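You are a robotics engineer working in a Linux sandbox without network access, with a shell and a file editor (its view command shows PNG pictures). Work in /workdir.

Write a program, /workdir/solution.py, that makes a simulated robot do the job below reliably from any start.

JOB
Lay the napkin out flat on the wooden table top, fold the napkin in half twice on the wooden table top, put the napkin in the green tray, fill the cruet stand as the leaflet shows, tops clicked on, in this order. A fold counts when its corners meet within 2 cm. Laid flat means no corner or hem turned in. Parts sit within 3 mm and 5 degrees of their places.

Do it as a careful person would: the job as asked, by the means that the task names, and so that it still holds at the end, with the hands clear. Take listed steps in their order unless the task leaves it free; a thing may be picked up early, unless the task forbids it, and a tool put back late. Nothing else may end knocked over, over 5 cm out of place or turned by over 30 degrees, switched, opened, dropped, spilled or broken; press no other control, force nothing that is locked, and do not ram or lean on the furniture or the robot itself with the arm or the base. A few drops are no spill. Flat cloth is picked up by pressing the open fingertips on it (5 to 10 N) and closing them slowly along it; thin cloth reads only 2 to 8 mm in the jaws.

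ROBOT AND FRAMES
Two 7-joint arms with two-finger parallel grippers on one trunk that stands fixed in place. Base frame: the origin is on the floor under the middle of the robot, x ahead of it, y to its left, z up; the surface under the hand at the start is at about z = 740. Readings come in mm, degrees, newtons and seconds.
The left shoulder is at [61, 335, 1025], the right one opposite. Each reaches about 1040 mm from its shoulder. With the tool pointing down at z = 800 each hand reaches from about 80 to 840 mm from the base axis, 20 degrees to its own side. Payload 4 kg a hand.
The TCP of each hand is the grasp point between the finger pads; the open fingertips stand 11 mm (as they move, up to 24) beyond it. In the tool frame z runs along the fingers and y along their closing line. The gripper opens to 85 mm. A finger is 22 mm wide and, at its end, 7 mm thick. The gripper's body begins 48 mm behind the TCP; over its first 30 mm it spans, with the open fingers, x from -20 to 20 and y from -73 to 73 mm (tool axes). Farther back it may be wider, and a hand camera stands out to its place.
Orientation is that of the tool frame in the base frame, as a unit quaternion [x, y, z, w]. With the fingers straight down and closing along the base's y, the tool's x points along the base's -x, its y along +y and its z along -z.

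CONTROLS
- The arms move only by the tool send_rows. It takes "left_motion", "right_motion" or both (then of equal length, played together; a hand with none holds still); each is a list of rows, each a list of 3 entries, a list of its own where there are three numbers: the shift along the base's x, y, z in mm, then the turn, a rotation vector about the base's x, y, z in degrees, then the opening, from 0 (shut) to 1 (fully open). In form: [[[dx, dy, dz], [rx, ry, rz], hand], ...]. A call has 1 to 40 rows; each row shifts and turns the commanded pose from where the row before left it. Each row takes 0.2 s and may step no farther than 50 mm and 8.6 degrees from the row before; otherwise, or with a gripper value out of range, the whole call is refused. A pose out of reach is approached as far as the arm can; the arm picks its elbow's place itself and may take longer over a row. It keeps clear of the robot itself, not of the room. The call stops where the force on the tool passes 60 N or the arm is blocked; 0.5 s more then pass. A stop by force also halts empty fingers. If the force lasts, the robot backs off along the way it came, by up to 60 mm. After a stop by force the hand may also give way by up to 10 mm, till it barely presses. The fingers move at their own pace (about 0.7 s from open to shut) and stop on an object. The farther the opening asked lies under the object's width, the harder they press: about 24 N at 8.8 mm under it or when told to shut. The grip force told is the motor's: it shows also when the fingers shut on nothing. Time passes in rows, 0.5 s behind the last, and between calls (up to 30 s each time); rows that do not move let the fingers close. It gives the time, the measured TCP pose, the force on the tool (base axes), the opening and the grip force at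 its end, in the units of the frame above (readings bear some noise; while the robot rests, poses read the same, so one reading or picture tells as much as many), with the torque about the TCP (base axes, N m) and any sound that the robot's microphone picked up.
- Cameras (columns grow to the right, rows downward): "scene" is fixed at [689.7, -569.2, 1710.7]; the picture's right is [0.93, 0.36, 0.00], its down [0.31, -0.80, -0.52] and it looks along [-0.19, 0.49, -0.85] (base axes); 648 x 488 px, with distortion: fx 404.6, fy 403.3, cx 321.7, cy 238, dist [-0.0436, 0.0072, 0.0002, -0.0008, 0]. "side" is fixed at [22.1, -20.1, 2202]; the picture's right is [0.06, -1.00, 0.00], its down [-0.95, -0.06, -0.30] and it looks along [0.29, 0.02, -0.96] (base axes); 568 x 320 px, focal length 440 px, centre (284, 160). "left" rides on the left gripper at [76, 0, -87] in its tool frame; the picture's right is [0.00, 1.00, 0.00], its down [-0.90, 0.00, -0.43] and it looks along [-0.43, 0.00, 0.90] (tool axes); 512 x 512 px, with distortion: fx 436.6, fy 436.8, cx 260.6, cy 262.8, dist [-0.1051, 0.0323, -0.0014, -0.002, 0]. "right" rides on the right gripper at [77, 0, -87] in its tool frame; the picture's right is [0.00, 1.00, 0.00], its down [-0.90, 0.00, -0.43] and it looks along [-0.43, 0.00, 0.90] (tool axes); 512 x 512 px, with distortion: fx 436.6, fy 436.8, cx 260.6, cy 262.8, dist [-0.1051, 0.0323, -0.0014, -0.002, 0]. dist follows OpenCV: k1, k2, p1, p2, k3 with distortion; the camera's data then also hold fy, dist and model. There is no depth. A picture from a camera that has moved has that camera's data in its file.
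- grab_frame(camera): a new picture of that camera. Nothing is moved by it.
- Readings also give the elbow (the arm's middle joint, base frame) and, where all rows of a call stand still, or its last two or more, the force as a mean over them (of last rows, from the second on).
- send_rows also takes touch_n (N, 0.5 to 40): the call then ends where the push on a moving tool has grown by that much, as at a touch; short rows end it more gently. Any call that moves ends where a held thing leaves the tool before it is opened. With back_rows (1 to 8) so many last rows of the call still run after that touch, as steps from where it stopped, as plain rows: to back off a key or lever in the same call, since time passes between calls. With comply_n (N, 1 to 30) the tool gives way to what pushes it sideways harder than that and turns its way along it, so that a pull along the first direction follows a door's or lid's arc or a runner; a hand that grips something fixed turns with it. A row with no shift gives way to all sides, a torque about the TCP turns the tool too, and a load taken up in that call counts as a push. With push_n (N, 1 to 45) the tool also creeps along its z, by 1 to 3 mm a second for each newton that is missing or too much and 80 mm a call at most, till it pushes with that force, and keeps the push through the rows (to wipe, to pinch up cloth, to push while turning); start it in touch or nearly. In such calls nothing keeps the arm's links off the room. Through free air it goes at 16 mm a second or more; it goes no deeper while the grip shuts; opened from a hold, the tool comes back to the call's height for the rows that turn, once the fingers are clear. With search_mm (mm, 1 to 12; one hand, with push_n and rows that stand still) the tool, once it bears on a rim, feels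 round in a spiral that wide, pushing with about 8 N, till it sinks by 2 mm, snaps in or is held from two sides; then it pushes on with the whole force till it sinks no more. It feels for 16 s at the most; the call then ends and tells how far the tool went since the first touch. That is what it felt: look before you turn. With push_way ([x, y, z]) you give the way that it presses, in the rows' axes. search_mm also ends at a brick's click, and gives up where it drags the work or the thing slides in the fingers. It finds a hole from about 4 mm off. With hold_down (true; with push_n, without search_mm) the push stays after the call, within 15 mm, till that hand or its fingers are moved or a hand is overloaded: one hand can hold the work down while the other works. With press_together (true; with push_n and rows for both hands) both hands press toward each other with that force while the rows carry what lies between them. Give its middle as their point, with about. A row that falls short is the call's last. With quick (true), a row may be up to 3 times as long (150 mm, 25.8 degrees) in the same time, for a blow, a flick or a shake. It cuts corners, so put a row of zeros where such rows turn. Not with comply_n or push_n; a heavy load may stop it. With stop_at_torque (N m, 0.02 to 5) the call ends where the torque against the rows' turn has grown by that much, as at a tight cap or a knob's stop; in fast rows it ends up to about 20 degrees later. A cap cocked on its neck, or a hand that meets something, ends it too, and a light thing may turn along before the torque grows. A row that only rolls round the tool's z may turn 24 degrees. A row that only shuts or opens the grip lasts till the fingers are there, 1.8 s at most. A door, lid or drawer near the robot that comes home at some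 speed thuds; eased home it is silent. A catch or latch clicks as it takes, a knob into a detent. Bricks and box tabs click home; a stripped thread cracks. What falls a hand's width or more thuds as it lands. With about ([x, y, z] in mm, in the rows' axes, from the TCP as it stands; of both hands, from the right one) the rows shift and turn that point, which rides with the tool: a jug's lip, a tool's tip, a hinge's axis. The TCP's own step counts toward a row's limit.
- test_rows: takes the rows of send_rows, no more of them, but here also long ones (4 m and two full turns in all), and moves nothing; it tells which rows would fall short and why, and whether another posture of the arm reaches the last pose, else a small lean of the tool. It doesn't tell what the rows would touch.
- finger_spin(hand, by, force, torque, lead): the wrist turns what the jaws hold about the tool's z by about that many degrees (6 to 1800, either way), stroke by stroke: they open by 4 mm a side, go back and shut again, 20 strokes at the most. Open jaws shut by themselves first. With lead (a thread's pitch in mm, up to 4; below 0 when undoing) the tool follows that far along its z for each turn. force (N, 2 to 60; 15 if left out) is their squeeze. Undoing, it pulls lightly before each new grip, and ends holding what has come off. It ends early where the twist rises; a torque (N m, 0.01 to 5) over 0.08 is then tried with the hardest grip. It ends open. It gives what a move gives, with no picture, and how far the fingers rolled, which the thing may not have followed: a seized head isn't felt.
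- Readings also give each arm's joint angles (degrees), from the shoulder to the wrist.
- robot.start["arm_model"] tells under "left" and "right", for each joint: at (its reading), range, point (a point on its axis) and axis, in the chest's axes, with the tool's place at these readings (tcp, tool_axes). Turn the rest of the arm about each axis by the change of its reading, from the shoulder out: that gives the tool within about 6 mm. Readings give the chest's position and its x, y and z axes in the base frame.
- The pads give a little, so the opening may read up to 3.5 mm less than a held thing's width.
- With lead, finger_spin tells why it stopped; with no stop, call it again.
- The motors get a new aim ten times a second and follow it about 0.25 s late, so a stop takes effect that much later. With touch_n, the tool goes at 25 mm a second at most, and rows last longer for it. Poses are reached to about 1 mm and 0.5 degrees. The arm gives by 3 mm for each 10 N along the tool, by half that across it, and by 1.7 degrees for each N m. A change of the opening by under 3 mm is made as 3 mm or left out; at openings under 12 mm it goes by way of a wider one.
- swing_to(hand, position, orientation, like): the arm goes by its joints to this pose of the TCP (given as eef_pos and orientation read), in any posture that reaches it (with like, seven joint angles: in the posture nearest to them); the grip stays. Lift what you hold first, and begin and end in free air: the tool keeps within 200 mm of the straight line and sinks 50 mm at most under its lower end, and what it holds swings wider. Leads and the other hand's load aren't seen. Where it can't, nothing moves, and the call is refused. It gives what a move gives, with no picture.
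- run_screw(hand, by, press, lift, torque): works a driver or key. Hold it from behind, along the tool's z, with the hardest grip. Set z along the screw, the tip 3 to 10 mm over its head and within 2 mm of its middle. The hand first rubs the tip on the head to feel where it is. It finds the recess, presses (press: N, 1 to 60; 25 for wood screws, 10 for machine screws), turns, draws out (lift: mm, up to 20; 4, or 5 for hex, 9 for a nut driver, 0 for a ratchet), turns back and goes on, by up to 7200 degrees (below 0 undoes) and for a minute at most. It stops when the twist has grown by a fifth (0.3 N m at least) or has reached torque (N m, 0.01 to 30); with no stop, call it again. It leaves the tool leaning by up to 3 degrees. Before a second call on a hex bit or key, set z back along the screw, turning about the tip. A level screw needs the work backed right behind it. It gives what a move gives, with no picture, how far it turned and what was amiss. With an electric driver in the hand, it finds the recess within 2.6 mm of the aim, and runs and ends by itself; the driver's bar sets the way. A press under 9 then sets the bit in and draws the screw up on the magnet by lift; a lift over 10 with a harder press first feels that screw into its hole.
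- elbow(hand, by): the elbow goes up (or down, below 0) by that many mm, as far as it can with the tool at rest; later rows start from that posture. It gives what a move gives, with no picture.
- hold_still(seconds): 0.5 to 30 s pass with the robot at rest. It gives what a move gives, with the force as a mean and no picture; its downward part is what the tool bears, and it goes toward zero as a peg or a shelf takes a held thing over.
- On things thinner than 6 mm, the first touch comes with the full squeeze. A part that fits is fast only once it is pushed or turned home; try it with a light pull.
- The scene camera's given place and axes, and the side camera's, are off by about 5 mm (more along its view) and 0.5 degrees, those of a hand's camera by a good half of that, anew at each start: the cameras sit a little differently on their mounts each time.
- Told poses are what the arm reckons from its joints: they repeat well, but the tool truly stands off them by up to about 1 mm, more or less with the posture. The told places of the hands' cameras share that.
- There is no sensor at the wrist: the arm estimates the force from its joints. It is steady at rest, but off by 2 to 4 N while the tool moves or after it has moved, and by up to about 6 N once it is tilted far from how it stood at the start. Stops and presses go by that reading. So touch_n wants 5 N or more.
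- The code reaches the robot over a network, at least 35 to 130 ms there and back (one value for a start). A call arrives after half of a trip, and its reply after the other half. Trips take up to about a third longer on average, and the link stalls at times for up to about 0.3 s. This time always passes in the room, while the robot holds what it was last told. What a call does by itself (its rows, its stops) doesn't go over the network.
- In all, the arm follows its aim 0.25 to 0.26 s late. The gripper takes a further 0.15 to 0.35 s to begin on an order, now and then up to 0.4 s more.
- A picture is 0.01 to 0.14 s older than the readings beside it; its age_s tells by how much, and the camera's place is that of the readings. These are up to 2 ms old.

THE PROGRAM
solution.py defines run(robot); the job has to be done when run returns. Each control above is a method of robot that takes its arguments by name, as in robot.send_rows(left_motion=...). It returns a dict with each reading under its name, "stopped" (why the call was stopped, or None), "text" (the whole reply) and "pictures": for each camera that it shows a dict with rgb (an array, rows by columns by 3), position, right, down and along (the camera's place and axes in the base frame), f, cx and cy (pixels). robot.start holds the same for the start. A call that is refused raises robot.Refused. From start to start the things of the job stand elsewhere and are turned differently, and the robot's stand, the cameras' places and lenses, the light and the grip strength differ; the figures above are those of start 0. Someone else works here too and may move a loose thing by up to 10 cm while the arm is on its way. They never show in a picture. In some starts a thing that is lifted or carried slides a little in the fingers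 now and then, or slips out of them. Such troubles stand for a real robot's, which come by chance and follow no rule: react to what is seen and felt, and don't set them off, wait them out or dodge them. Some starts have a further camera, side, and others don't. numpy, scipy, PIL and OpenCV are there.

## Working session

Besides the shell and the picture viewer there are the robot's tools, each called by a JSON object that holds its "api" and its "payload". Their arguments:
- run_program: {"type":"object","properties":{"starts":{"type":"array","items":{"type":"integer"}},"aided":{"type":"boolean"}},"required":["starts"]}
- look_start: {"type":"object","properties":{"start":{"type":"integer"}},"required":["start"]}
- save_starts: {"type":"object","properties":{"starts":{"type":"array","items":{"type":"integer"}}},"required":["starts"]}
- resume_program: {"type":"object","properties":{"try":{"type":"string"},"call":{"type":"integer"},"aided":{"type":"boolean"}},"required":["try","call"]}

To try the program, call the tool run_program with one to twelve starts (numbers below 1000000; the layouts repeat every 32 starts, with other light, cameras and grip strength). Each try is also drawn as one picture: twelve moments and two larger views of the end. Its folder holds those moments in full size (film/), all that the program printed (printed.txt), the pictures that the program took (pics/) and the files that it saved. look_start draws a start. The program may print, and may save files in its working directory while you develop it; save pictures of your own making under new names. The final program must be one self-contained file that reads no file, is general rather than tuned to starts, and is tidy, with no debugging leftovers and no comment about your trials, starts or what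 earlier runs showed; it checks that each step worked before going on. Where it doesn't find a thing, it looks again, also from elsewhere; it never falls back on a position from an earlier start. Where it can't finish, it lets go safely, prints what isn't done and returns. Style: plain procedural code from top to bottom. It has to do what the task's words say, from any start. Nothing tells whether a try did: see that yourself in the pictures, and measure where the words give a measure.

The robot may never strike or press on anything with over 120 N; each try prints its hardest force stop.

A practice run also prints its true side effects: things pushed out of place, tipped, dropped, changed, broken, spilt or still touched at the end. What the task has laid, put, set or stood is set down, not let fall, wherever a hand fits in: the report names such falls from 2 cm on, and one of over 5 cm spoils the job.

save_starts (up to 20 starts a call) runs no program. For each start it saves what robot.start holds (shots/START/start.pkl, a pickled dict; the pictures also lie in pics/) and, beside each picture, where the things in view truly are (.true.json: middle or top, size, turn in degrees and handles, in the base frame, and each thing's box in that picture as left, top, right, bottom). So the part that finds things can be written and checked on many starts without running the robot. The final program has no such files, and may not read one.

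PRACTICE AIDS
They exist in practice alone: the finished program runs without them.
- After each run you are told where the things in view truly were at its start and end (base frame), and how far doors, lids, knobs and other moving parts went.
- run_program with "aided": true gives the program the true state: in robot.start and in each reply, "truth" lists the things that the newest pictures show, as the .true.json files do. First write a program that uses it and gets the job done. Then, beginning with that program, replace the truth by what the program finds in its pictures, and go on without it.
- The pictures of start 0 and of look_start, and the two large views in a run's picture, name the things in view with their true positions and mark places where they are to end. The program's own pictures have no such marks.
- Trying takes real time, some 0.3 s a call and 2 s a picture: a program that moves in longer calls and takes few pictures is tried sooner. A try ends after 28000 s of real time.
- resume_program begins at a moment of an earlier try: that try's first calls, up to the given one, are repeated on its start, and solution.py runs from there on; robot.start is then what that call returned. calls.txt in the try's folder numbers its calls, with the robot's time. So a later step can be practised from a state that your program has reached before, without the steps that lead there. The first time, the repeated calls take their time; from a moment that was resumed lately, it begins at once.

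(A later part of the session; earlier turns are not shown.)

```bash
cd /workdir; cat dev/p0_core.py dev/p1_look.py
```

```text
import cv2
import numpy as np
from scipy import ndimage, optimize
from scipy.spatial.transform import Rotation

# All lengths are in mm and all angles in degrees, in the base frame.
HANDS = ("left", "right")
SHOULDER = {"left": np.array([61.0, 335.0, 1025.0]), "right": np.array([61.0, -335.0, 1025.0])}
UP = np.array([0.0, 0.0, 1.0])
FULL_OPENING = 85.0
CAMERA_IN_TOOL = np.array([76.5, 0.0, -87.0])
CAMERA_PITCH = 25.4
TOOL_LENGTH = 310.0
ARM_REACH = (258.0, 716.0)

# What the program knows: the robot, its last reply, the grips asked for and all that was seen.
state = {}


class Unfinished(Exception):
    """A step of the job could not be done."""


class Lost(Exception):
    """The hand missed a thing, or no longer has it."""


# ---------------------------------------------------------------- geometry

def unit(vector):
    vector = np.asarray(vector, float)
    return vector / max(np.linalg.norm(vector), 1e-9)


def heading(vector):
    return np.degrees(np.arctan2(vector[1], vector[0]))


def direction(angle):
    return np.array([np.cos(np.radians(angle)), np.sin(np.radians(angle))])


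def wrap(angle, period=360.0):
    return (angle + period / 2) % period - period / 2


def at_height(xy, z):
    return np.array([xy[0], xy[1], z], float)


def distance(a, b):
    return float(np.linalg.norm(np.asarray(a)[:2] - np.asarray(b)[:2]))


def turn(rotation_vector):
    return Rotation.from_rotvec(rotation_vector, degrees=True).as_matrix()


def turn_between(first, second):
    return Rotation.from_matrix(second @ first.T).as_rotvec(degrees=True)


def tool_axes(yaw, lean=(0.0, 0.0)):
    """Fingers down with the camera on the side `yaw`, then tipped so that they point along `lean`."""
    return turn([lean[1], -lean[0], 0.0]) @ turn([0.0, 0.0, yaw]) @ np.diag([1.0, -1.0, -1.0])


def yaw_and_lean(axes):
    lean = unit(axes[:2, 2]) * np.degrees(np.arccos(np.clip(-axes[2, 2], -1, 1)))
    return heading(turn([-lean[1], lean[0], 0.0]) @ axes[:, 0]), lean


def bearing(hand, point):
    """The yaw at which the wrist is in the middle of its range."""
    return heading(np.asarray(point)[:2] - SHOULDER[hand][:2])


def wrist_in_range(hand, point, axes, slack=0.0):
    wrist = point - TOOL_LENGTH * axes[:, 2] - SHOULDER[hand]
    return ARM_REACH[0] - slack < np.linalg.norm(wrist) < ARM_REACH[1] + slack and np.linalg.norm(wrist[:2]) > 120


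def comfortable(hand, point, axes):
    """Whether a pose lies well within the arm's range."""
    return wrist_in_range(hand, point, axes) and abs(wrap(yaw_and_lean(axes)[0] - bearing(hand, point))) <= 135


def eased(hand, point, axes):
    """The pose with the fingers leaning as much farther out or in as the arm's reach asks."""
    outward = direction(bearing(hand, point))
    for angle in sorted(range(-30, 60, 3), key=abs):
        leaning = turn([outward[1] * angle, -outward[0] * angle, 0.0]) @ axes
        if wrist_in_range(hand, point, leaning):
            return point, leaning
    return point, axes


# ---------------------------------------------------------------- motion

def reading(hand, name):
    return np.array(state["reply"][f"{hand}_{name}"], float)


def position(hand):
    return reading(hand, "eef_pos")


def orientation(hand):
    return Rotation.from_quat(reading(hand, "orientation")).as_matrix()


def opening(hand):
    return float(reading(hand, "opening"))


def wound_yaw(hand):
    """The hand's yaw, with the full turn that its last joint stands in."""
    model = state["robot"].start["arm_model"][hand]
    sense = -np.sign(np.dot(model["axis"][6], model["tool_axes"][2]))
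    rough = sense * reading(hand, "joint angles")[6] + bearing(hand, position(hand))
    return rough + wrap(yaw_and_lean(orientation(hand))[0] - rough)


def posture(hand, point, axes):
    """A pose as six numbers that can be blended without passing the wrist's end stop."""
    yaw, lean = yaw_and_lean(axes)
    return np.r_[point, bearing(hand, point) + wrap(yaw - bearing(hand, point)), lean]


def route(stops, speed=45.0, origin=None):
    """Poses along straight lines through stops {hand: (point, axes)}, from an origin or from where the hands are."""
    here = {hand: posture(hand, *origin[hand]) if origin else
            np.r_[position(hand), wound_yaw(hand), yaw_and_lean(orientation(hand))[1]] for hand in stops[0]}
    paths = {hand: [] for hand in here}
    turn_rate = min(8.0, speed / 3 + 1)
    for stop in stops:
        steps = {hand: posture(hand, *pose) - here[hand] for hand, pose in stop.items()}
        count = int(max(max(np.linalg.norm(step[:3]) / speed, np.linalg.norm(step[3:]) / turn_rate)
                        for step in steps.values())) + 1
        for hand, step in steps.items():
            values = here[hand] + np.outer(np.arange(1, count + 1) / count, step)
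            paths[hand] += [(value[:3], tool_axes(value[3], value[4:])) for value in values]
            here[hand] = values[-1]
    return paths


def path_to(goals, speed=45.0):
    return route([goals], speed)


def rows_along(paths):
    motions = {}
    for hand, path in paths.items():
        poses = [(position(hand), orientation(hand))] + list(path)
        motions[f"{hand}_motion"] = [
            [(b[0] - a[0]).tolist(), turn_between(a[1], b[1]).tolist(), state["grip"][hand] / FULL_OPENING]
            for a, b in zip(poses, poses[1:])]
    return motions


def send(motions, **options):
    """Plays rows of any number; returns why they were stopped, or None."""
    for first in range(0, len(next(iter(motions.values()))), 40):
        part = {name: rows[first:first + 40] for name, rows in motions.items()}
        state["reply"] = state["robot"].send_rows(**part, **options)
        if state["reply"]["stopped"]:
            break
    return state["reply"]["stopped"]


def follow(paths, **options):
    return send(rows_along(paths), **options)


def move(hand, point, axes=None, speed=45.0, **options):
    axes = orientation(hand) if axes is None else axes
    return follow(path_to({hand: (np.asarray(point, float), axes)}, speed), **options)


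def shift(hands, step, speed=45.0, **options):
    return follow(path_to({hand: (position(hand) + step, orientation(hand)) for hand in hands}, speed), **options)


def heard(sound):
    return any(line.startswith("heard") and sound in line for line in state["reply"]["text"].splitlines())


def in_reach(paths):
    sparse = {hand: path[::-(len(path) // 40 + 1)][::-1] for hand, path in paths.items()}
    motions = rows_along(sparse)
    return "fall short" not in state["robot"].test_rows(**motions)["text"]


def set_grip(hands, widths, **options):
    """Takes the fingers through the given openings while the hands stand still."""
    still = [0.0, 0.0, 0.0]
    rows = [[still, still, float(width) / FULL_OPENING] for width in widths]
    state["grip"].update({hand: float(widths[-1]) for hand in hands})
    return send({f"{hand}_motion": rows for hand in hands}, **options)


def fingertip_reach(width):
    """How far the fingertips stand beyond the TCP at an opening."""
    return float(np.interp(width, [0, 20, 35, 50, 65, 75, 85], [24.4, 24.2, 23.3, 21.5, 18.5, 15.4, 11.0]))


# ---------------------------------------------------------------- cameras

def project(picture, points):
    """Pixel places of points."""
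    offset = np.asarray(points, float) - picture["position"]
    depth = np.maximum(offset @ picture["along"], 1.0)
    x = np.clip(offset @ picture["right"] / depth, -1.2, 1.2)
    y = np.clip(offset @ picture["down"] / depth, -1.2, 1.2)
    k1, k2, p1, p2, k3 = picture.get("dist", np.zeros(5))
    r = x * x + y * y
    scale = 1 + r * (k1 + r * (k2 + r * k3))
    return np.stack([picture["cx"] + picture["f"] * (x * scale + 2 * p1 * x * y + p2 * (r + 2 * x * x)),
                     picture["cy"] + picture.get("fy", picture["f"]) * (y * scale + p1 * (r + 2 * y * y) + 2 * p2 * x * y)], -1)


def sight_lines(picture, pixels):
    """Unit vectors from the camera through pixels."""
    matrix = np.array([[picture["f"], 0, picture["cx"]], [0, picture.get("fy", picture["f"]), picture["cy"]], [0, 0, 1]])
    flat = cv2.undistortPoints(np.asarray(pixels, float).reshape(-1, 1, 2), matrix,
                               np.asarray(picture.get("dist", np.zeros(5)), float)).reshape(-1, 2)
    lines = np.outer(flat[:, 0], picture["right"]) + np.outer(flat[:, 1], picture["down"]) + picture["along"]
    return lines / np.linalg.norm(lines, axis=1, keepdims=True)


def on_level(picture, pixels, z):
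    """Where the sight lines through pixels meet the level z."""
    lines = sight_lines(picture, pixels)
    return picture["position"] + lines * ((z - picture["position"][2]) / lines[:, 2:])


def looking_down(camera_point, yaw=0.0, lean=(0.0, 0.0)):
    """The hand's pose that puts its camera at a point, looking down but for `lean`."""
    axes = turn([lean[1], -lean[0], 0.0]) @ tool_axes(yaw, direction(yaw) * CAMERA_PITCH)
    return camera_point - axes @ CAMERA_IN_TOOL, axes


# ---------------------------------------------------------------- pictures

# Tints are the logs of red over green and of green over blue; colours are ranges of tint, less the wood's.
WOOD_TINT = np.array([0.38, 0.47])
COLOURS = {"oil cruet": ((-9, -0.5), (0.0, 9)), "vinegar cruet": ((-0.15, 9), (-9, -0.6)),
           "cheese shaker": ((-0.25, 0.3), (0.6, 9)), "chili shaker": ((0.55, 9), (-0.5, 0.3)),
           "grey": ((-0.55, -0.12), (-0.6, -0.15)), "tray": ((-9, -0.38), (-0.55, -0.05)),
           "stand": ((-0.17, 0.15), (-0.45, -0.13)), "red": ((0.22, 9), (-0.7, -0.05))}


def blurred(layer, sigma):
    return cv2.GaussianBlur(layer, (0, 0), sigma)


def disc(size):
    return cv2.getStructuringElement(cv2.MORPH_ELLIPSE, (int(size) | 1, int(size) | 1))


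def edge_field(logs):
    """Edges as vectors at twice their angle, of a length that levels off at one."""
    across, down = (cv2.Sobel(logs, cv2.CV_32F, *order, scale=1 / 8) for order in ((1, 0), (0, 1)))
    field = np.dstack([(down ** 2 - across ** 2).mean(2), (-2 * across * down).mean(2)])
    length = np.linalg.norm(field, axis=2, keepdims=True) + 1e-9
    return field / np.sqrt(length) / (np.sqrt(length) + 0.05)


def finger_mask(picture, point, axes, width):
    mask = np.zeros(picture["rgb"].shape[:2], np.uint8)
    for side in (1, -1):
        corners = [(x, side * (width / 2 + y), fingertip_reach(width) - back)
                   for half, ys, back in ((13, (-2, 10), -2), (14, (-2, 22), 36), (20, (-8, 40), 60))
                   for x in (half, -half) for y in ys]
        outline = cv2.convexHull(project(picture, point + np.array(corners) @ axes.T).astype(np.int32))
        cv2.fillConvexPoly(mask, outline, 1)
    return mask > 0


def prepared(picture, hand, point, axes, width):
    """Adds to a picture its colours as told from the table's wood, its edges and its dark spots."""
    picture = {key: np.array(value, float) if isinstance(value, list) else value for key, value in picture.items()}
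    logs = np.log(blurred(picture["rgb"].astype(np.float32), 0.8) + 6)
    tint = logs[..., :2] - logs[..., 1:]
    picture.update(light=logs.mean(2), edges=edge_field(logs))
    if hand not in state["cameras"]:
        wood = np.linalg.norm(tint - WOOD_TINT, axis=2) < 0.3
        state["cameras"][hand] = {"wood": np.median(tint[wood], axis=0), "shift": mount_shift(picture, point, axes, width)}
    picture["position"] = picture["position"] + axes @ state["cameras"][hand]["shift"]
    picture["tint"] = tint - state["cameras"][hand]["wood"]
    picture["clear"] = (~finger_mask(picture, point, axes, width)).astype(np.float32)
    return picture


def look(hand):
    state["reply"] = state["robot"].grab_frame(camera=hand)
    return prepared(state["reply"]["pictures"][hand], hand, position(hand), orientation(hand), opening(hand))


def sample(layer, pixels):
    """A layer's values at pixel places; zero outside the picture."""
    flat = pixels.reshape(-1, 2).astype(np.float32)
    rows = np.resize(flat, (len(flat) // 1024 + 1, 1024, 2))
    values = cv2.remap(layer, rows, None, cv2.INTER_LINEAR)
    return values.reshape(-1, *layer.shape[2:])[:len(flat)].reshape(*pixels.shape[:-1], *layer.shape[2:])


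def edge_match(picture, points, tangents, sigma):
    """How well the picture has edges that run along the tangents at the points."""
    pixels = project(picture, points)
    run = project(picture, points + tangents) - pixels
    angle = 2 * np.arctan2(run[..., 1], run[..., 0])
    field = sample(softened(picture, "edges", sigma), pixels)
    return field[..., 0] * np.cos(angle) + field[..., 1] * np.sin(angle)


def step_up(values, level, width):
    return np.clip((values - level) / width + 0.5, 0, 1)


def cue(picture, name):
    """How much each pixel shows a colour, a small hole or something black, from 0 to 1."""
    light = picture["light"]
    per_mm = picture["f"] / (picture["position"][2] - TABLE)
    if name == "checks":
        return cv2.morphologyEx(cue(picture, "red"), cv2.MORPH_CLOSE, np.ones((int(26 * per_mm) | 1,) * 2))
    if name == "hole":
        xx, yy, xy = (cv2.Sobel(blurred(light, per_mm), cv2.CV_32F, *order, scale=0.25) for order in ((2, 0), (0, 2), (1, 1)))
        return step_up(((xx + yy) / 2 - np.hypot((xx - yy) / 2, xy)) * (per_mm ** 2 + 1), 0.08, 0.12)
    if name == "black":
        around = cv2.morphologyEx(light, cv2.MORPH_CLOSE, np.ones((int(45 * per_mm) | 1,) * 2))
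        return step_up(around - light, 0.6, 1.0) * step_up(-np.abs(picture["tint"][..., 0] + 0.3), -0.2, 0.15)
    bounds = [step_up(picture["tint"][..., index], low, 0.14) * step_up(-picture["tint"][..., index], -high, 0.14)
              for index, (low, high) in enumerate(COLOURS[name])]
    return bounds[0] * bounds[1]


def softened(picture, name, sigma):
    if (name, sigma) not in picture:
        layer = picture[name] if name in picture else cue(picture, name)
        picture[name, sigma] = blurred(layer, sigma)
    return picture[name, sigma]


def best_fit(score, guesses, spread):
    """The values, from the guesses on, that score best, and their score. The pictures sharpen as it goes."""
    random, values, spread = np.random.default_rng(0), np.array(guesses, float), np.array(spread, float)
    for sigma in (2.0, 2.0, 2.0, 1.0, 1.0, 1.0, 1.0, 1.0, 1.0):
        marks = score(values, sigma)
        best = values[np.argsort(-marks)[:12]]
        values = np.vstack([best, np.repeat(best, 14, axis=0) + random.normal(size=(14 * len(best), len(spread))) * spread])
        spread = spread * 0.66
    return best[0], float(marks.max())


def mount_shift(picture, point, axes, width):
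    """How far the camera sits from its told place, in the tool frame, judged by where it sees the fingertips."""
    tip, half = fingertip_reach(width), width / 2
    marks = [((x, half, tip), (0, -0.7, 0.7)) for x in np.linspace(-9, 6, 8)]
    marks += [((-11, half, tip - back), (-0.7, -0.7, 0)) for back in np.linspace(4, 24, 8)]
    marks += [((8, half + y, tip), (0.7, 0, 0.7)) for y in np.linspace(2, 5, 8)]
    points, outward = np.concatenate([marks, np.array(marks) * [1, -1, 1]]).transpose(1, 0, 2)

    def score(shifts, sigma):
        inside, outside = (sample(softened(picture, "light", sigma),
                                  project(picture, point + (points + side * sigma * outward - shifts[:, None]) @ axes.T))
                           for side in (-0.4, 0.4))
        return np.tanh(np.exp(outside - inside) / 3 - 1 / 3).mean(1)

    return best_fit(score, np.mgrid[-8:9:2, -8:9:2, -8:9:4].reshape(3, -1).T, [1.5, 1.5, 2.0])[0]
```

```bash
cd /workdir; cat dev/p2_room.py dev/p3_find.py
```

```text
# ---------------------------------------------------------------- keeping clear

TABLE = 740.0
TABLE_SIZE, TABLE_MIDDLE = np.array([800.0, 1280.0]), np.array([160.0, 140.0])
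BOARD = np.array([340.0, 230.0, 8.0])
STAND = np.array([132.0, 132.0, 26.0])
TRAY = np.array([220.0, 220.0, 22.0])
LEAFLET_WIDTH, LEAFLET_HEIGHT, LEAFLET_DEPTH, LEAFLET_LEAN = 420.0, 265.0, 193.0, 34.0
WELL_SPACING, WELL_RADIUS, WELL_DEPTH = 68.0, 23.25, 20.0

# Each kind of part as cylinders (radius, from, to) along its axis, and where the fingertips take it.
SHAPES = {"cruet": [(22.5, 0, 72), (16.0, 72, 84), (9.3, 84, 108)], "shaker": [(22.5, 0, 72)],
          "pourer": [(13.0, 0, 16), (4.5, 16, 26), (2.4, 26, 40)], "top": [(22.5, 0, 16)]}
MIDDLE = {"cruet": 44.0, "shaker": 36.0, "pourer": 7.0, "top": 16.0}
KINDS = {"oil cruet": "cruet", "vinegar cruet": "cruet", "cheese shaker": "shaker", "chili shaker": "shaker",
         "first pourer": "pourer", "second pourer": "pourer", "first top": "top", "second top": "top"}


def radius_of(name):
    return SHAPES[KINDS[name]][0][0]


def height_of(name):
    return SHAPES[KINDS[name]][-1][2]


def middle_of(name):
    return state[name]["foot"] + state[name]["axis"] * MIDDLE[KINDS[name]]


def local(thing, points):
    """Points in the level frame of a thing with a foot and a yaw."""
    return (np.asarray(points, float) - thing["foot"]) @ turn([0.0, 0.0, thing["yaw"]])


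def box_distance(offsets, half_sizes):
    excess = np.abs(offsets) - half_sizes
    return np.linalg.norm(np.maximum(excess, 0), axis=-1) + np.minimum(excess.max(-1), 0)


def board_distance(xy):
    """How far points lie outside the serving board; below zero on it."""
    points = np.concatenate([xy, np.zeros_like(xy[..., :1])], -1)
    return box_distance(local(state["board"], points)[..., :2], BOARD[:2] / 2)


def floor_at(xy):
    return TABLE + BOARD[2] * (board_distance(np.asarray(xy, float)[..., :2]) < 0)


def room_at(points, ignore=()):
    """The distance from each point to the nearest thing that stands on the table."""
    leaflet = local(state["leaflet"], points)
    face = leaflet @ [-np.cos(np.radians(LEAFLET_LEAN)), 0.0, np.sin(np.radians(LEAFLET_LEAN))]
    block = box_distance(leaflet - [LEAFLET_DEPTH / 2, 0, 0], [LEAFLET_DEPTH / 2, LEAFLET_WIDTH / 2, LEAFLET_HEIGHT])
    room = np.maximum(face, block)
    for name, size in (("tray", TRAY), ("stand", STAND)):
        if name in state and name not in ignore:
            room = np.minimum(room, box_distance(local(state[name], points), size * [0.5, 0.5, 1.0]))
    for name, kind in KINDS.items():
        if name in state and name not in ignore:
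            offsets = points - state[name]["foot"]
            along = offsets @ state[name]["axis"]
            across = np.linalg.norm(offsets - along[..., None] * state[name]["axis"], axis=-1)
            for radius, low, high in SHAPES[kind]:
                inside = np.stack([across, along - (low + high) / 2], -1)
                room = np.minimum(room, box_distance(inside, [radius, (high - low) / 2]))
    return room


def hand_balls(width):
    """Balls (x, y, z, radius) in the tool frame that cover the hand at an opening."""
    tip, half = fingertip_reach(width), width / 2
    finger = [(6, 3.5, 5, 5), (6, 3.5, 17, 5), (6, 5, 29, 6), (7, 12, 45, 11), (7, 18, 62, 13)]
    balls = [(a * x, b * (half + y), tip - back, radius) for x, y, back, radius in finger for a in (1, -1) for b in (1, -1)]
    balls += [(0, y, -68, 21) for y in (-40, 0, 40)]
    balls += [(0, 0, z, 45) for z in (-115, -150, -190, -230, -270, -310)]
    return np.array(balls + [(80, 0, -100, 32), (45, 0, -195, 45)], float)


def hand_room(poses, width, ignore=(), load=None):
    """The least room that the hand, and balls that it carries, have at any of the poses."""
    balls = hand_balls(width) if load is None else np.vstack([hand_balls(width), load])
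    points = np.array([point + balls[:, :3] @ axes.T for point, axes in poses])
    return float((room_at(points, ignore) - balls[:, 3]).min())


def floor_room(point, axes, width):
    """How far the hand stays above the table and the board."""
    balls = hand_balls(width)
    centres = point + balls[:, :3] @ axes.T
    floor = TABLE + BOARD[2] * (board_distance(centres[:, :2]) < balls[:, 3] + 1)
    return float((centres[:, 2] - balls[:, 3] - floor).min())


def way_to(hand, point, axes, ignore=(), load=None):
    """Stops that lead up, across and down to a pose, no higher than it takes to clear everything."""
    start, start_axes = position(hand), orientation(hand)
    farther, nearer = (start, point) if start[0] > point[0] else (point, start)
    ways = []
    for level in np.arange(min(start[2], point[2]), 1150.0, 15.0):
        first = eased(hand, at_height(start, max(level, start[2])), start_axes)
        last = eased(hand, at_height(point, max(level, point[2])), axes)
        corner = eased(hand, np.array([nearer[0], farther[1], max(first[0][2], last[0][2])]), axes if farther is point else start_axes)
        for stops in ([last], [corner, last]):
            crossing = route([{hand: pose} for pose in stops], 25.0, {hand: first})[hand]
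            room = hand_room([first] + crossing, state["grip"][hand], ignore, load)
            if not all(wrist_in_range(hand, *pose, slack=10) for pose in crossing):
                room = min(room, 10) - 5
            ways.append((room, ([first] if level > start[2] else []) + stops + ([(point, axes)] if level > point[2] else [])))
            if room > 14:
                return ways[-1][1]
    return max(ways, key=lambda way: way[0])[1]


def travel(hand, point, axes, speed=45.0, ignore=(), load=None):
    return follow(route([{hand: pose} for pose in way_to(hand, point, axes, ignore, load)], speed))


def outside_work_area(xy):
    """How far points lie to the right of the strip between the board and the tray, where the napkin is folded."""
    return BOARD[1] / 2 - local(state["board"], np.c_[xy, np.zeros(len(xy))])[:, 1]


def free_spots(near, radius, ignore=(), clear_of_work=None):
    """Level places with room for a thing and for the hand that takes it again, the nearest to a point first."""
    board = state["board"]["foot"]
    grid = np.stack(np.meshgrid(board[0] + np.arange(-200, 300, 8.0), board[1] + np.arange(-460, 460, 8.0)), -1).reshape(-1, 2)
    table = box_distance(grid - board[:2] - TABLE_MIDDLE, TABLE_SIZE / 2) < -radius - 25
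    reach = np.linalg.norm(grid - SHOULDER["right"][:2], axis=1)
    level = (board_distance(grid) > radius + 4) | (board_distance(grid) < -min(radius, 50) - 4)
    grid = grid[level & table & (reach > 260 + radius) & (reach < 630 - radius)]
    if clear_of_work is not None:
        grid = grid[outside_work_area(grid) > clear_of_work]
    points = np.c_[grid, floor_at(grid)]
    crowding = np.maximum(max(radius + 25, 68) - room_at(points + 10 * UP, ignore), 0)
    return points[np.argsort(np.linalg.norm(grid - near[:2], axis=1) + crowding ** 2 / 3)]


# ---------------------------------------------------------------- finding things

def strokes(*lines):
    """Places (radius, height, angle) on a round part; in each line one or more of the three run over a range."""
    return np.vstack([np.column_stack([np.linspace(*np.broadcast_to(value, 2), count) for value in line])
                      for *line, count in lines])


# How round parts look. Angles count from the side that faces the camera. Rings and flanks are edges;
# a cue is to show on its first places and not on its second.
FRONT, ROUND = (-70, 70), (0, 337.5)
LOOKS = {
    "cruet": {"rings": strokes((22.7, 29, FRONT, 9), (22.7, 59, FRONT, 9), (20, 4, FRONT, 6), (8.8, 108, ROUND, 16)),
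              "flanks": strokes((22.7, (31, 56), 90, 5), (9.2, (90, 106), 90, 4), (20, (8, 24), 90, 2)),
              "label": (strokes((22.7, 32, FRONT, 7), (22.7, 56, FRONT, 7), (22.7, 44, (-80, 80), 5)),
                        strokes((22.7, 25, FRONT, 7), (22.7, 63, FRONT, 7), (25, (33, 54), 90, 3), (25, (33, 54), -90, 3)))},
    "shaker": {"rings": strokes((22.7, 27.5, FRONT, 9), (22.7, 45.5, FRONT, 9), (20, 4, FRONT, 6), (16.2, 72, ROUND, 16),
                                (18.5, 57, FRONT, 6)),
               "flanks": strokes((22.7, (29, 43), 90, 4), (18.8, (60, 70), 90, 2), (20, (8, 24), 90, 3)),
               "label": (strokes((22.7, 30, FRONT, 7), (22.7, 43, FRONT, 7)),
                         strokes((25, (28, 44), 90, 3), (25, (28, 44), -90, 3), (22.7, -2, FRONT, 5), (22, 73, (110, 250), 5))),
               "grey": (strokes((18.8, 66, (-50, 50), 5)), strokes((22.7, 12, (-50, 50), 5)))},
    "top": {"rings": strokes((22.5, 12, (100, 260), 10), (22.5, 0, FRONT, 6)),
            "flanks": strokes((22.5, (3, 10), 90, 2)),
            "hole": (strokes((11.3, 16, (0, 348.75), 32), (0.7, 16, (0, 315), 8)),
                     strokes((5.7, 16, ROUND, 16), (16.5, 16, ROUND, 16)))},
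    "pourer": {"rings": strokes((13, 12, FRONT, 8), (13, 0, FRONT, 8)),
               "flanks": strokes((13, (2, 14), 90, 4), ((4.0, 2.3), (23, 39), 90, 7)),
               "black": (strokes((13, 2, FRONT, 7), (13, 10, FRONT, 7)),
                         strokes((15, (2, 10), 90, 4), (15, (2, 10), -90, 4), (13, 14.5, FRONT, 7), (14, -2, FRONT, 7)))}}


def contrast(picture, name, sigma, inside, outside):
    layer = softened(picture, name, sigma)
    return sample(layer, project(picture, inside)).mean(-1) - sample(layer, project(picture, outside)).mean(-1)


def resting(kind, values):
    """Feet and axes of parts that rest with (x, y) under their grip height, tilted so much toward a heading."""
    xy, toward, tilt = values[:, :2], np.radians(values[:, 2]), np.radians(np.clip(values[:, 3], 0, 122))
    radius = SHAPES[kind][0][0]
    gap = board_distance(xy)
    standing = tilt < 0.8
    outward = np.arctan2(board_distance(xy + [0, 1]) - gap, board_distance(xy + [1, 0]) - gap)
    propped = np.arctan2(BOARD[2], gap + radius) * (gap > 0) * (gap < radius - 2)
    toward, tilt = np.where(standing, outward, toward), np.where(standing, propped, np.maximum(tilt, 1.57 if kind == "pourer" else 1.43))
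    axes = np.column_stack([np.sin(tilt) * np.cos(toward), np.sin(tilt) * np.sin(toward), np.cos(tilt)])
    downhill = np.column_stack([np.cos(tilt) * np.cos(toward), np.cos(tilt) * np.sin(toward), -np.sin(tilt)])
    feet = np.c_[xy, np.zeros(len(xy))] - axes * MIDDLE[kind]
    lowest = np.array([feet + axes * along + downhill * r for r, *ends in SHAPES[kind] for along in ends])
    floor = TABLE + BOARD[2] * (board_distance(lowest[..., :2]) < -2)
    feet[:, 2] += np.where(standing & (gap < 0), TABLE + BOARD[2] - feet[:, 2], (floor - lowest[..., 2]).max(0))
    return feet, axes


def part_match(picture, name, feet, axes, sigma):
    """How well parts in the given poses match a picture, and how much of each the picture has in view."""
    looks = LOOKS[KINDS[name]]
    sideways = np.cross(axes, picture["position"] - feet)
    sideways /= np.linalg.norm(sideways, axis=1, keepdims=True) + 1e-9
    frames = np.stack([np.cross(sideways, axes), sideways, axes], 1)

    from_below = ((picture["position"] - feet) * axes).sum(1) < 0

    def placed(places):
        radius, angle = places[:, 0], np.radians(places[:, 2])
        front = radius * np.cos(angle) * np.where(from_below[:, None] & (places[:, 1] <= 0), -1, 1)
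        return feet[:, None] + np.stack(np.broadcast_arrays(front, radius * np.sin(angle), places[:, 1]), -1) @ frames

    rings, flanks = looks["rings"], np.vstack([looks["flanks"], looks["flanks"] * [1, 1, -1]])
    points = placed(np.vstack([rings, flanks]))
    tangents = placed(np.vstack([rings + [0, 0, 3], flanks + [0, 1, 0]])) - points
    match = edge_match(picture, points, tangents, sigma).mean(1)
    for key, weight in (("label", 0.6), ("grey", 0.15), ("hole", 1.5), ("black", 0.6)):
        if key in looks:
            match += weight * contrast(picture, name if key == "label" else key, sigma / 2, *map(placed, looks[key]))
    return match, sample(picture["clear"], project(picture, points)).mean(1) ** 4


def over_views(matches):
    """One score from the matches in several pictures, each counted as far as it has the thing in view."""
    match, weight = np.array(matches).transpose(1, 0, 2)
    return (match * weight).sum(0) / (weight.sum(0) + 0.15)


def on_table(points):
    """Whether points lie on the free table top, in front of the leaflet or beside it."""
    table = box_distance(points[..., :2] - state["board"]["foot"][:2] - TABLE_MIDDLE, TABLE_SIZE / 2) < 0
    behind = local(state["leaflet"], points)
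    return table & ((behind[..., 0] < 0) | (np.abs(behind[..., 1]) > LEAFLET_WIDTH / 2))


def likely_places(picture, name):
    """Places on the table where the cue of a part is strongest."""
    kind = KINDS[name]
    size = int(radius_of(name) * picture["f"] / (picture["position"][2] - TABLE)) | 1
    layer = softened(picture, {"top": "hole", "pourer": "black"}.get(kind, name), 1.0) * picture["clear"]
    layer = cv2.blur(cv2.blur(layer, (size, size)), (size, size))
    rows, columns = np.nonzero((layer == cv2.dilate(layer, np.ones((size, size)))) & (layer > 0.02))
    order = np.argsort(-layer[rows, columns])
    places = on_level(picture, np.vstack([np.c_[columns, rows][order], [0, 0]]), TABLE + 4 + MIDDLE[kind])[:-1]
    free = on_table(places)
    if kind in ("top", "pourer"):
        free &= sample(softened(picture, "checks", 3.0), project(picture, places)) < 0.3
        return list(places[free][:8, :2])
    return [place + depth * unit(place - picture["position"][:2]) for place in places[free][:3, :2] for depth in (0, 20)]


def find_part(pictures, name, places, avoid=()):
    """The best pose of a part near any of the places, clear of those to avoid, with its score."""
    kind = KINDS[name]
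    tilts = {"top": [], "pourer": [90, 114]}.get(kind, [90])
    poses = [(0, 0)] + [(toward, tilt) for tilt in tilts for toward in range(0, 360, 20)]

    def score(values, sigma):
        feet, axes = resting(kind, values)
        marks = over_views([part_match(picture, name, feet, axes, sigma) for picture in pictures])
        for place, radius in avoid:
            marks -= np.linalg.norm(values[:, :2] - place[:2], axis=1) < radius
        return marks

    around = np.mgrid[-2:3, -2:3].reshape(2, -1).T * radius_of(name) / 4
    places = [place for index, place in enumerate(places) if all(distance(place, other) > 7 for other in places[:index])]
    if not places:
        return []
    guesses = np.array([[(*(place + offset), *pose) for offset in around for pose in poses] for place in places])
    rough = score(guesses.reshape(-1, 4), 2.0).reshape(len(places), -1)
    spread = [2.5, 2.5, 8, 5 if kind == "pourer" else 1]
    fits = [best_fit(score, guesses[index][np.argsort(-rough[index])[:30]], spread) for index in np.argsort(-rough.max(1))[:4]]
    fits.sort(key=lambda fit: -fit[1])
    feet, axes = resting(kind, np.array([values for values, _ in fits]))
    return [{"foot": foot, "axis": axis, "score": mark} for foot, axis, (_, mark) in zip(feet, axes, fits)]


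def outline(half_x, half_y, z, count=10):
    """Points round a level rectangle and the tangents there."""
    along = np.linspace(-0.9, 0.9, count)[:, None]
    sides = [([half_x * sign, 0, z] + along * [0, half_y, 0], [0, 1, 0]) for sign in (1, -1)]
    sides += [([0, half_y * sign, z] + along * [half_x, 0, 0], [1, 0, 0]) for sign in (1, -1)]
    return np.vstack([points for points, _ in sides]), np.repeat([tangent for _, tangent in sides], count, axis=0)


def circles(centres, radius, z, count=16):
    spokes = np.c_[direction(np.arange(count) * 360 / count).T, np.zeros(count)]
    return (np.vstack([at_height(centre, z) + radius * spokes for centre in centres]),
            np.tile(np.cross(UP, spokes), (len(centres), 1)))


def find_flat(pictures, edges, guesses, spread, colour=None, level=lambda xy: TABLE):
    """The foot and yaw of a level thing with these edges (points, tangents, the way to its coloured side)."""
    def score(values, sigma):
        frames = turn(np.outer(values[:, 2], -UP))
        points = np.c_[values[:, :2], np.zeros(len(values)) + level(values[:, :2])][:, None] + edges[0] @ frames
        matches = []
        for picture in pictures:
            pixels = project(picture, points)
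            match = edge_match(picture, points, edges[1] @ frames, sigma)
            clear = sample(picture["clear"], pixels) * (1 - sample(softened(picture, "checks", 3.0), pixels))
            if colour:
                inside, outside = (sample(softened(picture, colour, sigma), project(picture, points + side * edges[2] @ frames))
                                   for side in (sigma + 1, -sigma - 1))
                match += inside - outside
            matches.append((match * clear, clear))
        match, clear = np.sum(matches, axis=0)
        return (match / (clear + 0.2)).mean(1)

    values, mark = best_fit(score, guesses, spread)
    return {"foot": at_height(values, level(values[:2])), "yaw": values[2], "score": mark}


def grid_about(point, reach, step, yaws):
    offsets = np.arange(-(reach // step) * step, reach + 1, step)
    return np.array([(point[0] + x, point[1] + y, yaw) for x in offsets for y in offsets for yaw in yaws])


def inward(points, tangents):
    across = np.cross(UP, tangents)
    return -across * np.sign((across * points).sum(1, keepdims=True))


def plan_view(pictures, name, middle, reach, z, cell):
    """A cue as seen from straight above, and the places of its cells."""
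    offsets = np.arange(-reach, reach + 1, cell)
    places = np.stack(np.meshgrid(middle[0] + offsets, middle[1] + offsets, [z], indexing="ij"), -1)[:, :, 0]
    pixels = [project(picture, places) for picture in pictures]
    clear = [sample(picture["clear"], pixel) for picture, pixel in zip(pictures, pixels)]
    total = sum(sample(softened(picture, name, 1.0), pixel) * seen for picture, pixel, seen in zip(pictures, pixels, clear))
    return total / (sum(clear) + 1e-3), places


def find_patch(pictures, colour, size, z, near, reach, yaws):
    """A level rectangle of one colour on the wood, within reach of a point."""
    layer, places = plan_view(pictures, colour, near, reach + 250, z, 5)
    inner, outer = (ndimage.uniform_filter(layer, (size[:2] + margin) // 5) for margin in (0, 60))
    fit = (2.2 * inner - 1.5 * outer) * (np.abs(places[..., :2] - near).max(-1) <= reach)
    middle = places.reshape(-1, 3)[np.argmax(fit)]
    edges = outline(size[0] / 2, size[1] / 2, z - TABLE)
    return find_flat(pictures, (*edges, inward(*edges)), grid_about(middle, 25, 5, yaws), [3, 3, 1.5], colour)


def find_leaflet(pictures):
    lean = np.array([np.sin(np.radians(LEAFLET_LEAN)), 0, np.cos(np.radians(LEAFLET_LEAN))])
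    marks = [((0, y, 2), (0, 1, 0), (1, 0, 0)) for y in np.linspace(-200, 200, 20)]
    marks += [(lean * up + [0, side * LEAFLET_WIDTH / 2, 0], lean, (0, -side, 0)) for side in (1, -1) for up in range(10, 110, 15)]
    guesses = grid_about(state["board"]["foot"] + [215, 205, 0], 64, 8, range(-16, 17, 4))
    return find_flat(pictures, np.array(marks, float).transpose(1, 0, 2), guesses, [4, 4, 1.5], "grey")


def stand_level(xy):
    """The height of the stand's foot, on the board, propped on its edge or on the table."""
    return TABLE + np.interp(board_distance(xy), [0, 65, 75], [BOARD[2], BOARD[2] / 2, 0])


def find_stand(pictures, guesses):
    wells = circles(np.mgrid[-1:2:2, -1:2:2].reshape(2, -1).T * WELL_SPACING / 2, WELL_RADIUS, STAND[2])
    edges = [np.vstack(pair) for pair in zip(outline(STAND[0] / 2, STAND[1] / 2, STAND[2], 8), wells)]
    return find_flat(pictures, edges, guesses, [3, 3, 2], level=stand_level)


def search_stand(pictures):
    brown, places = plan_view(pictures, "stand", state["board"]["foot"], 450, TABLE + STAND[2], 6)
    checks = plan_view(pictures, "checks", state["board"]["foot"], 450, TABLE + STAND[2], 6)[0]
    share = ndimage.uniform_filter(brown * (checks < 0.2) * on_table(places), 18)
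    peaks = (share == ndimage.maximum_filter(share, 15)) & (share > 0.5 * share.max())
    return max((find_stand(pictures, grid_about(place, 42, 7, range(0, 90, 9))) for place in places[peaks][:4]),
               key=lambda stand: stand["score"])
```

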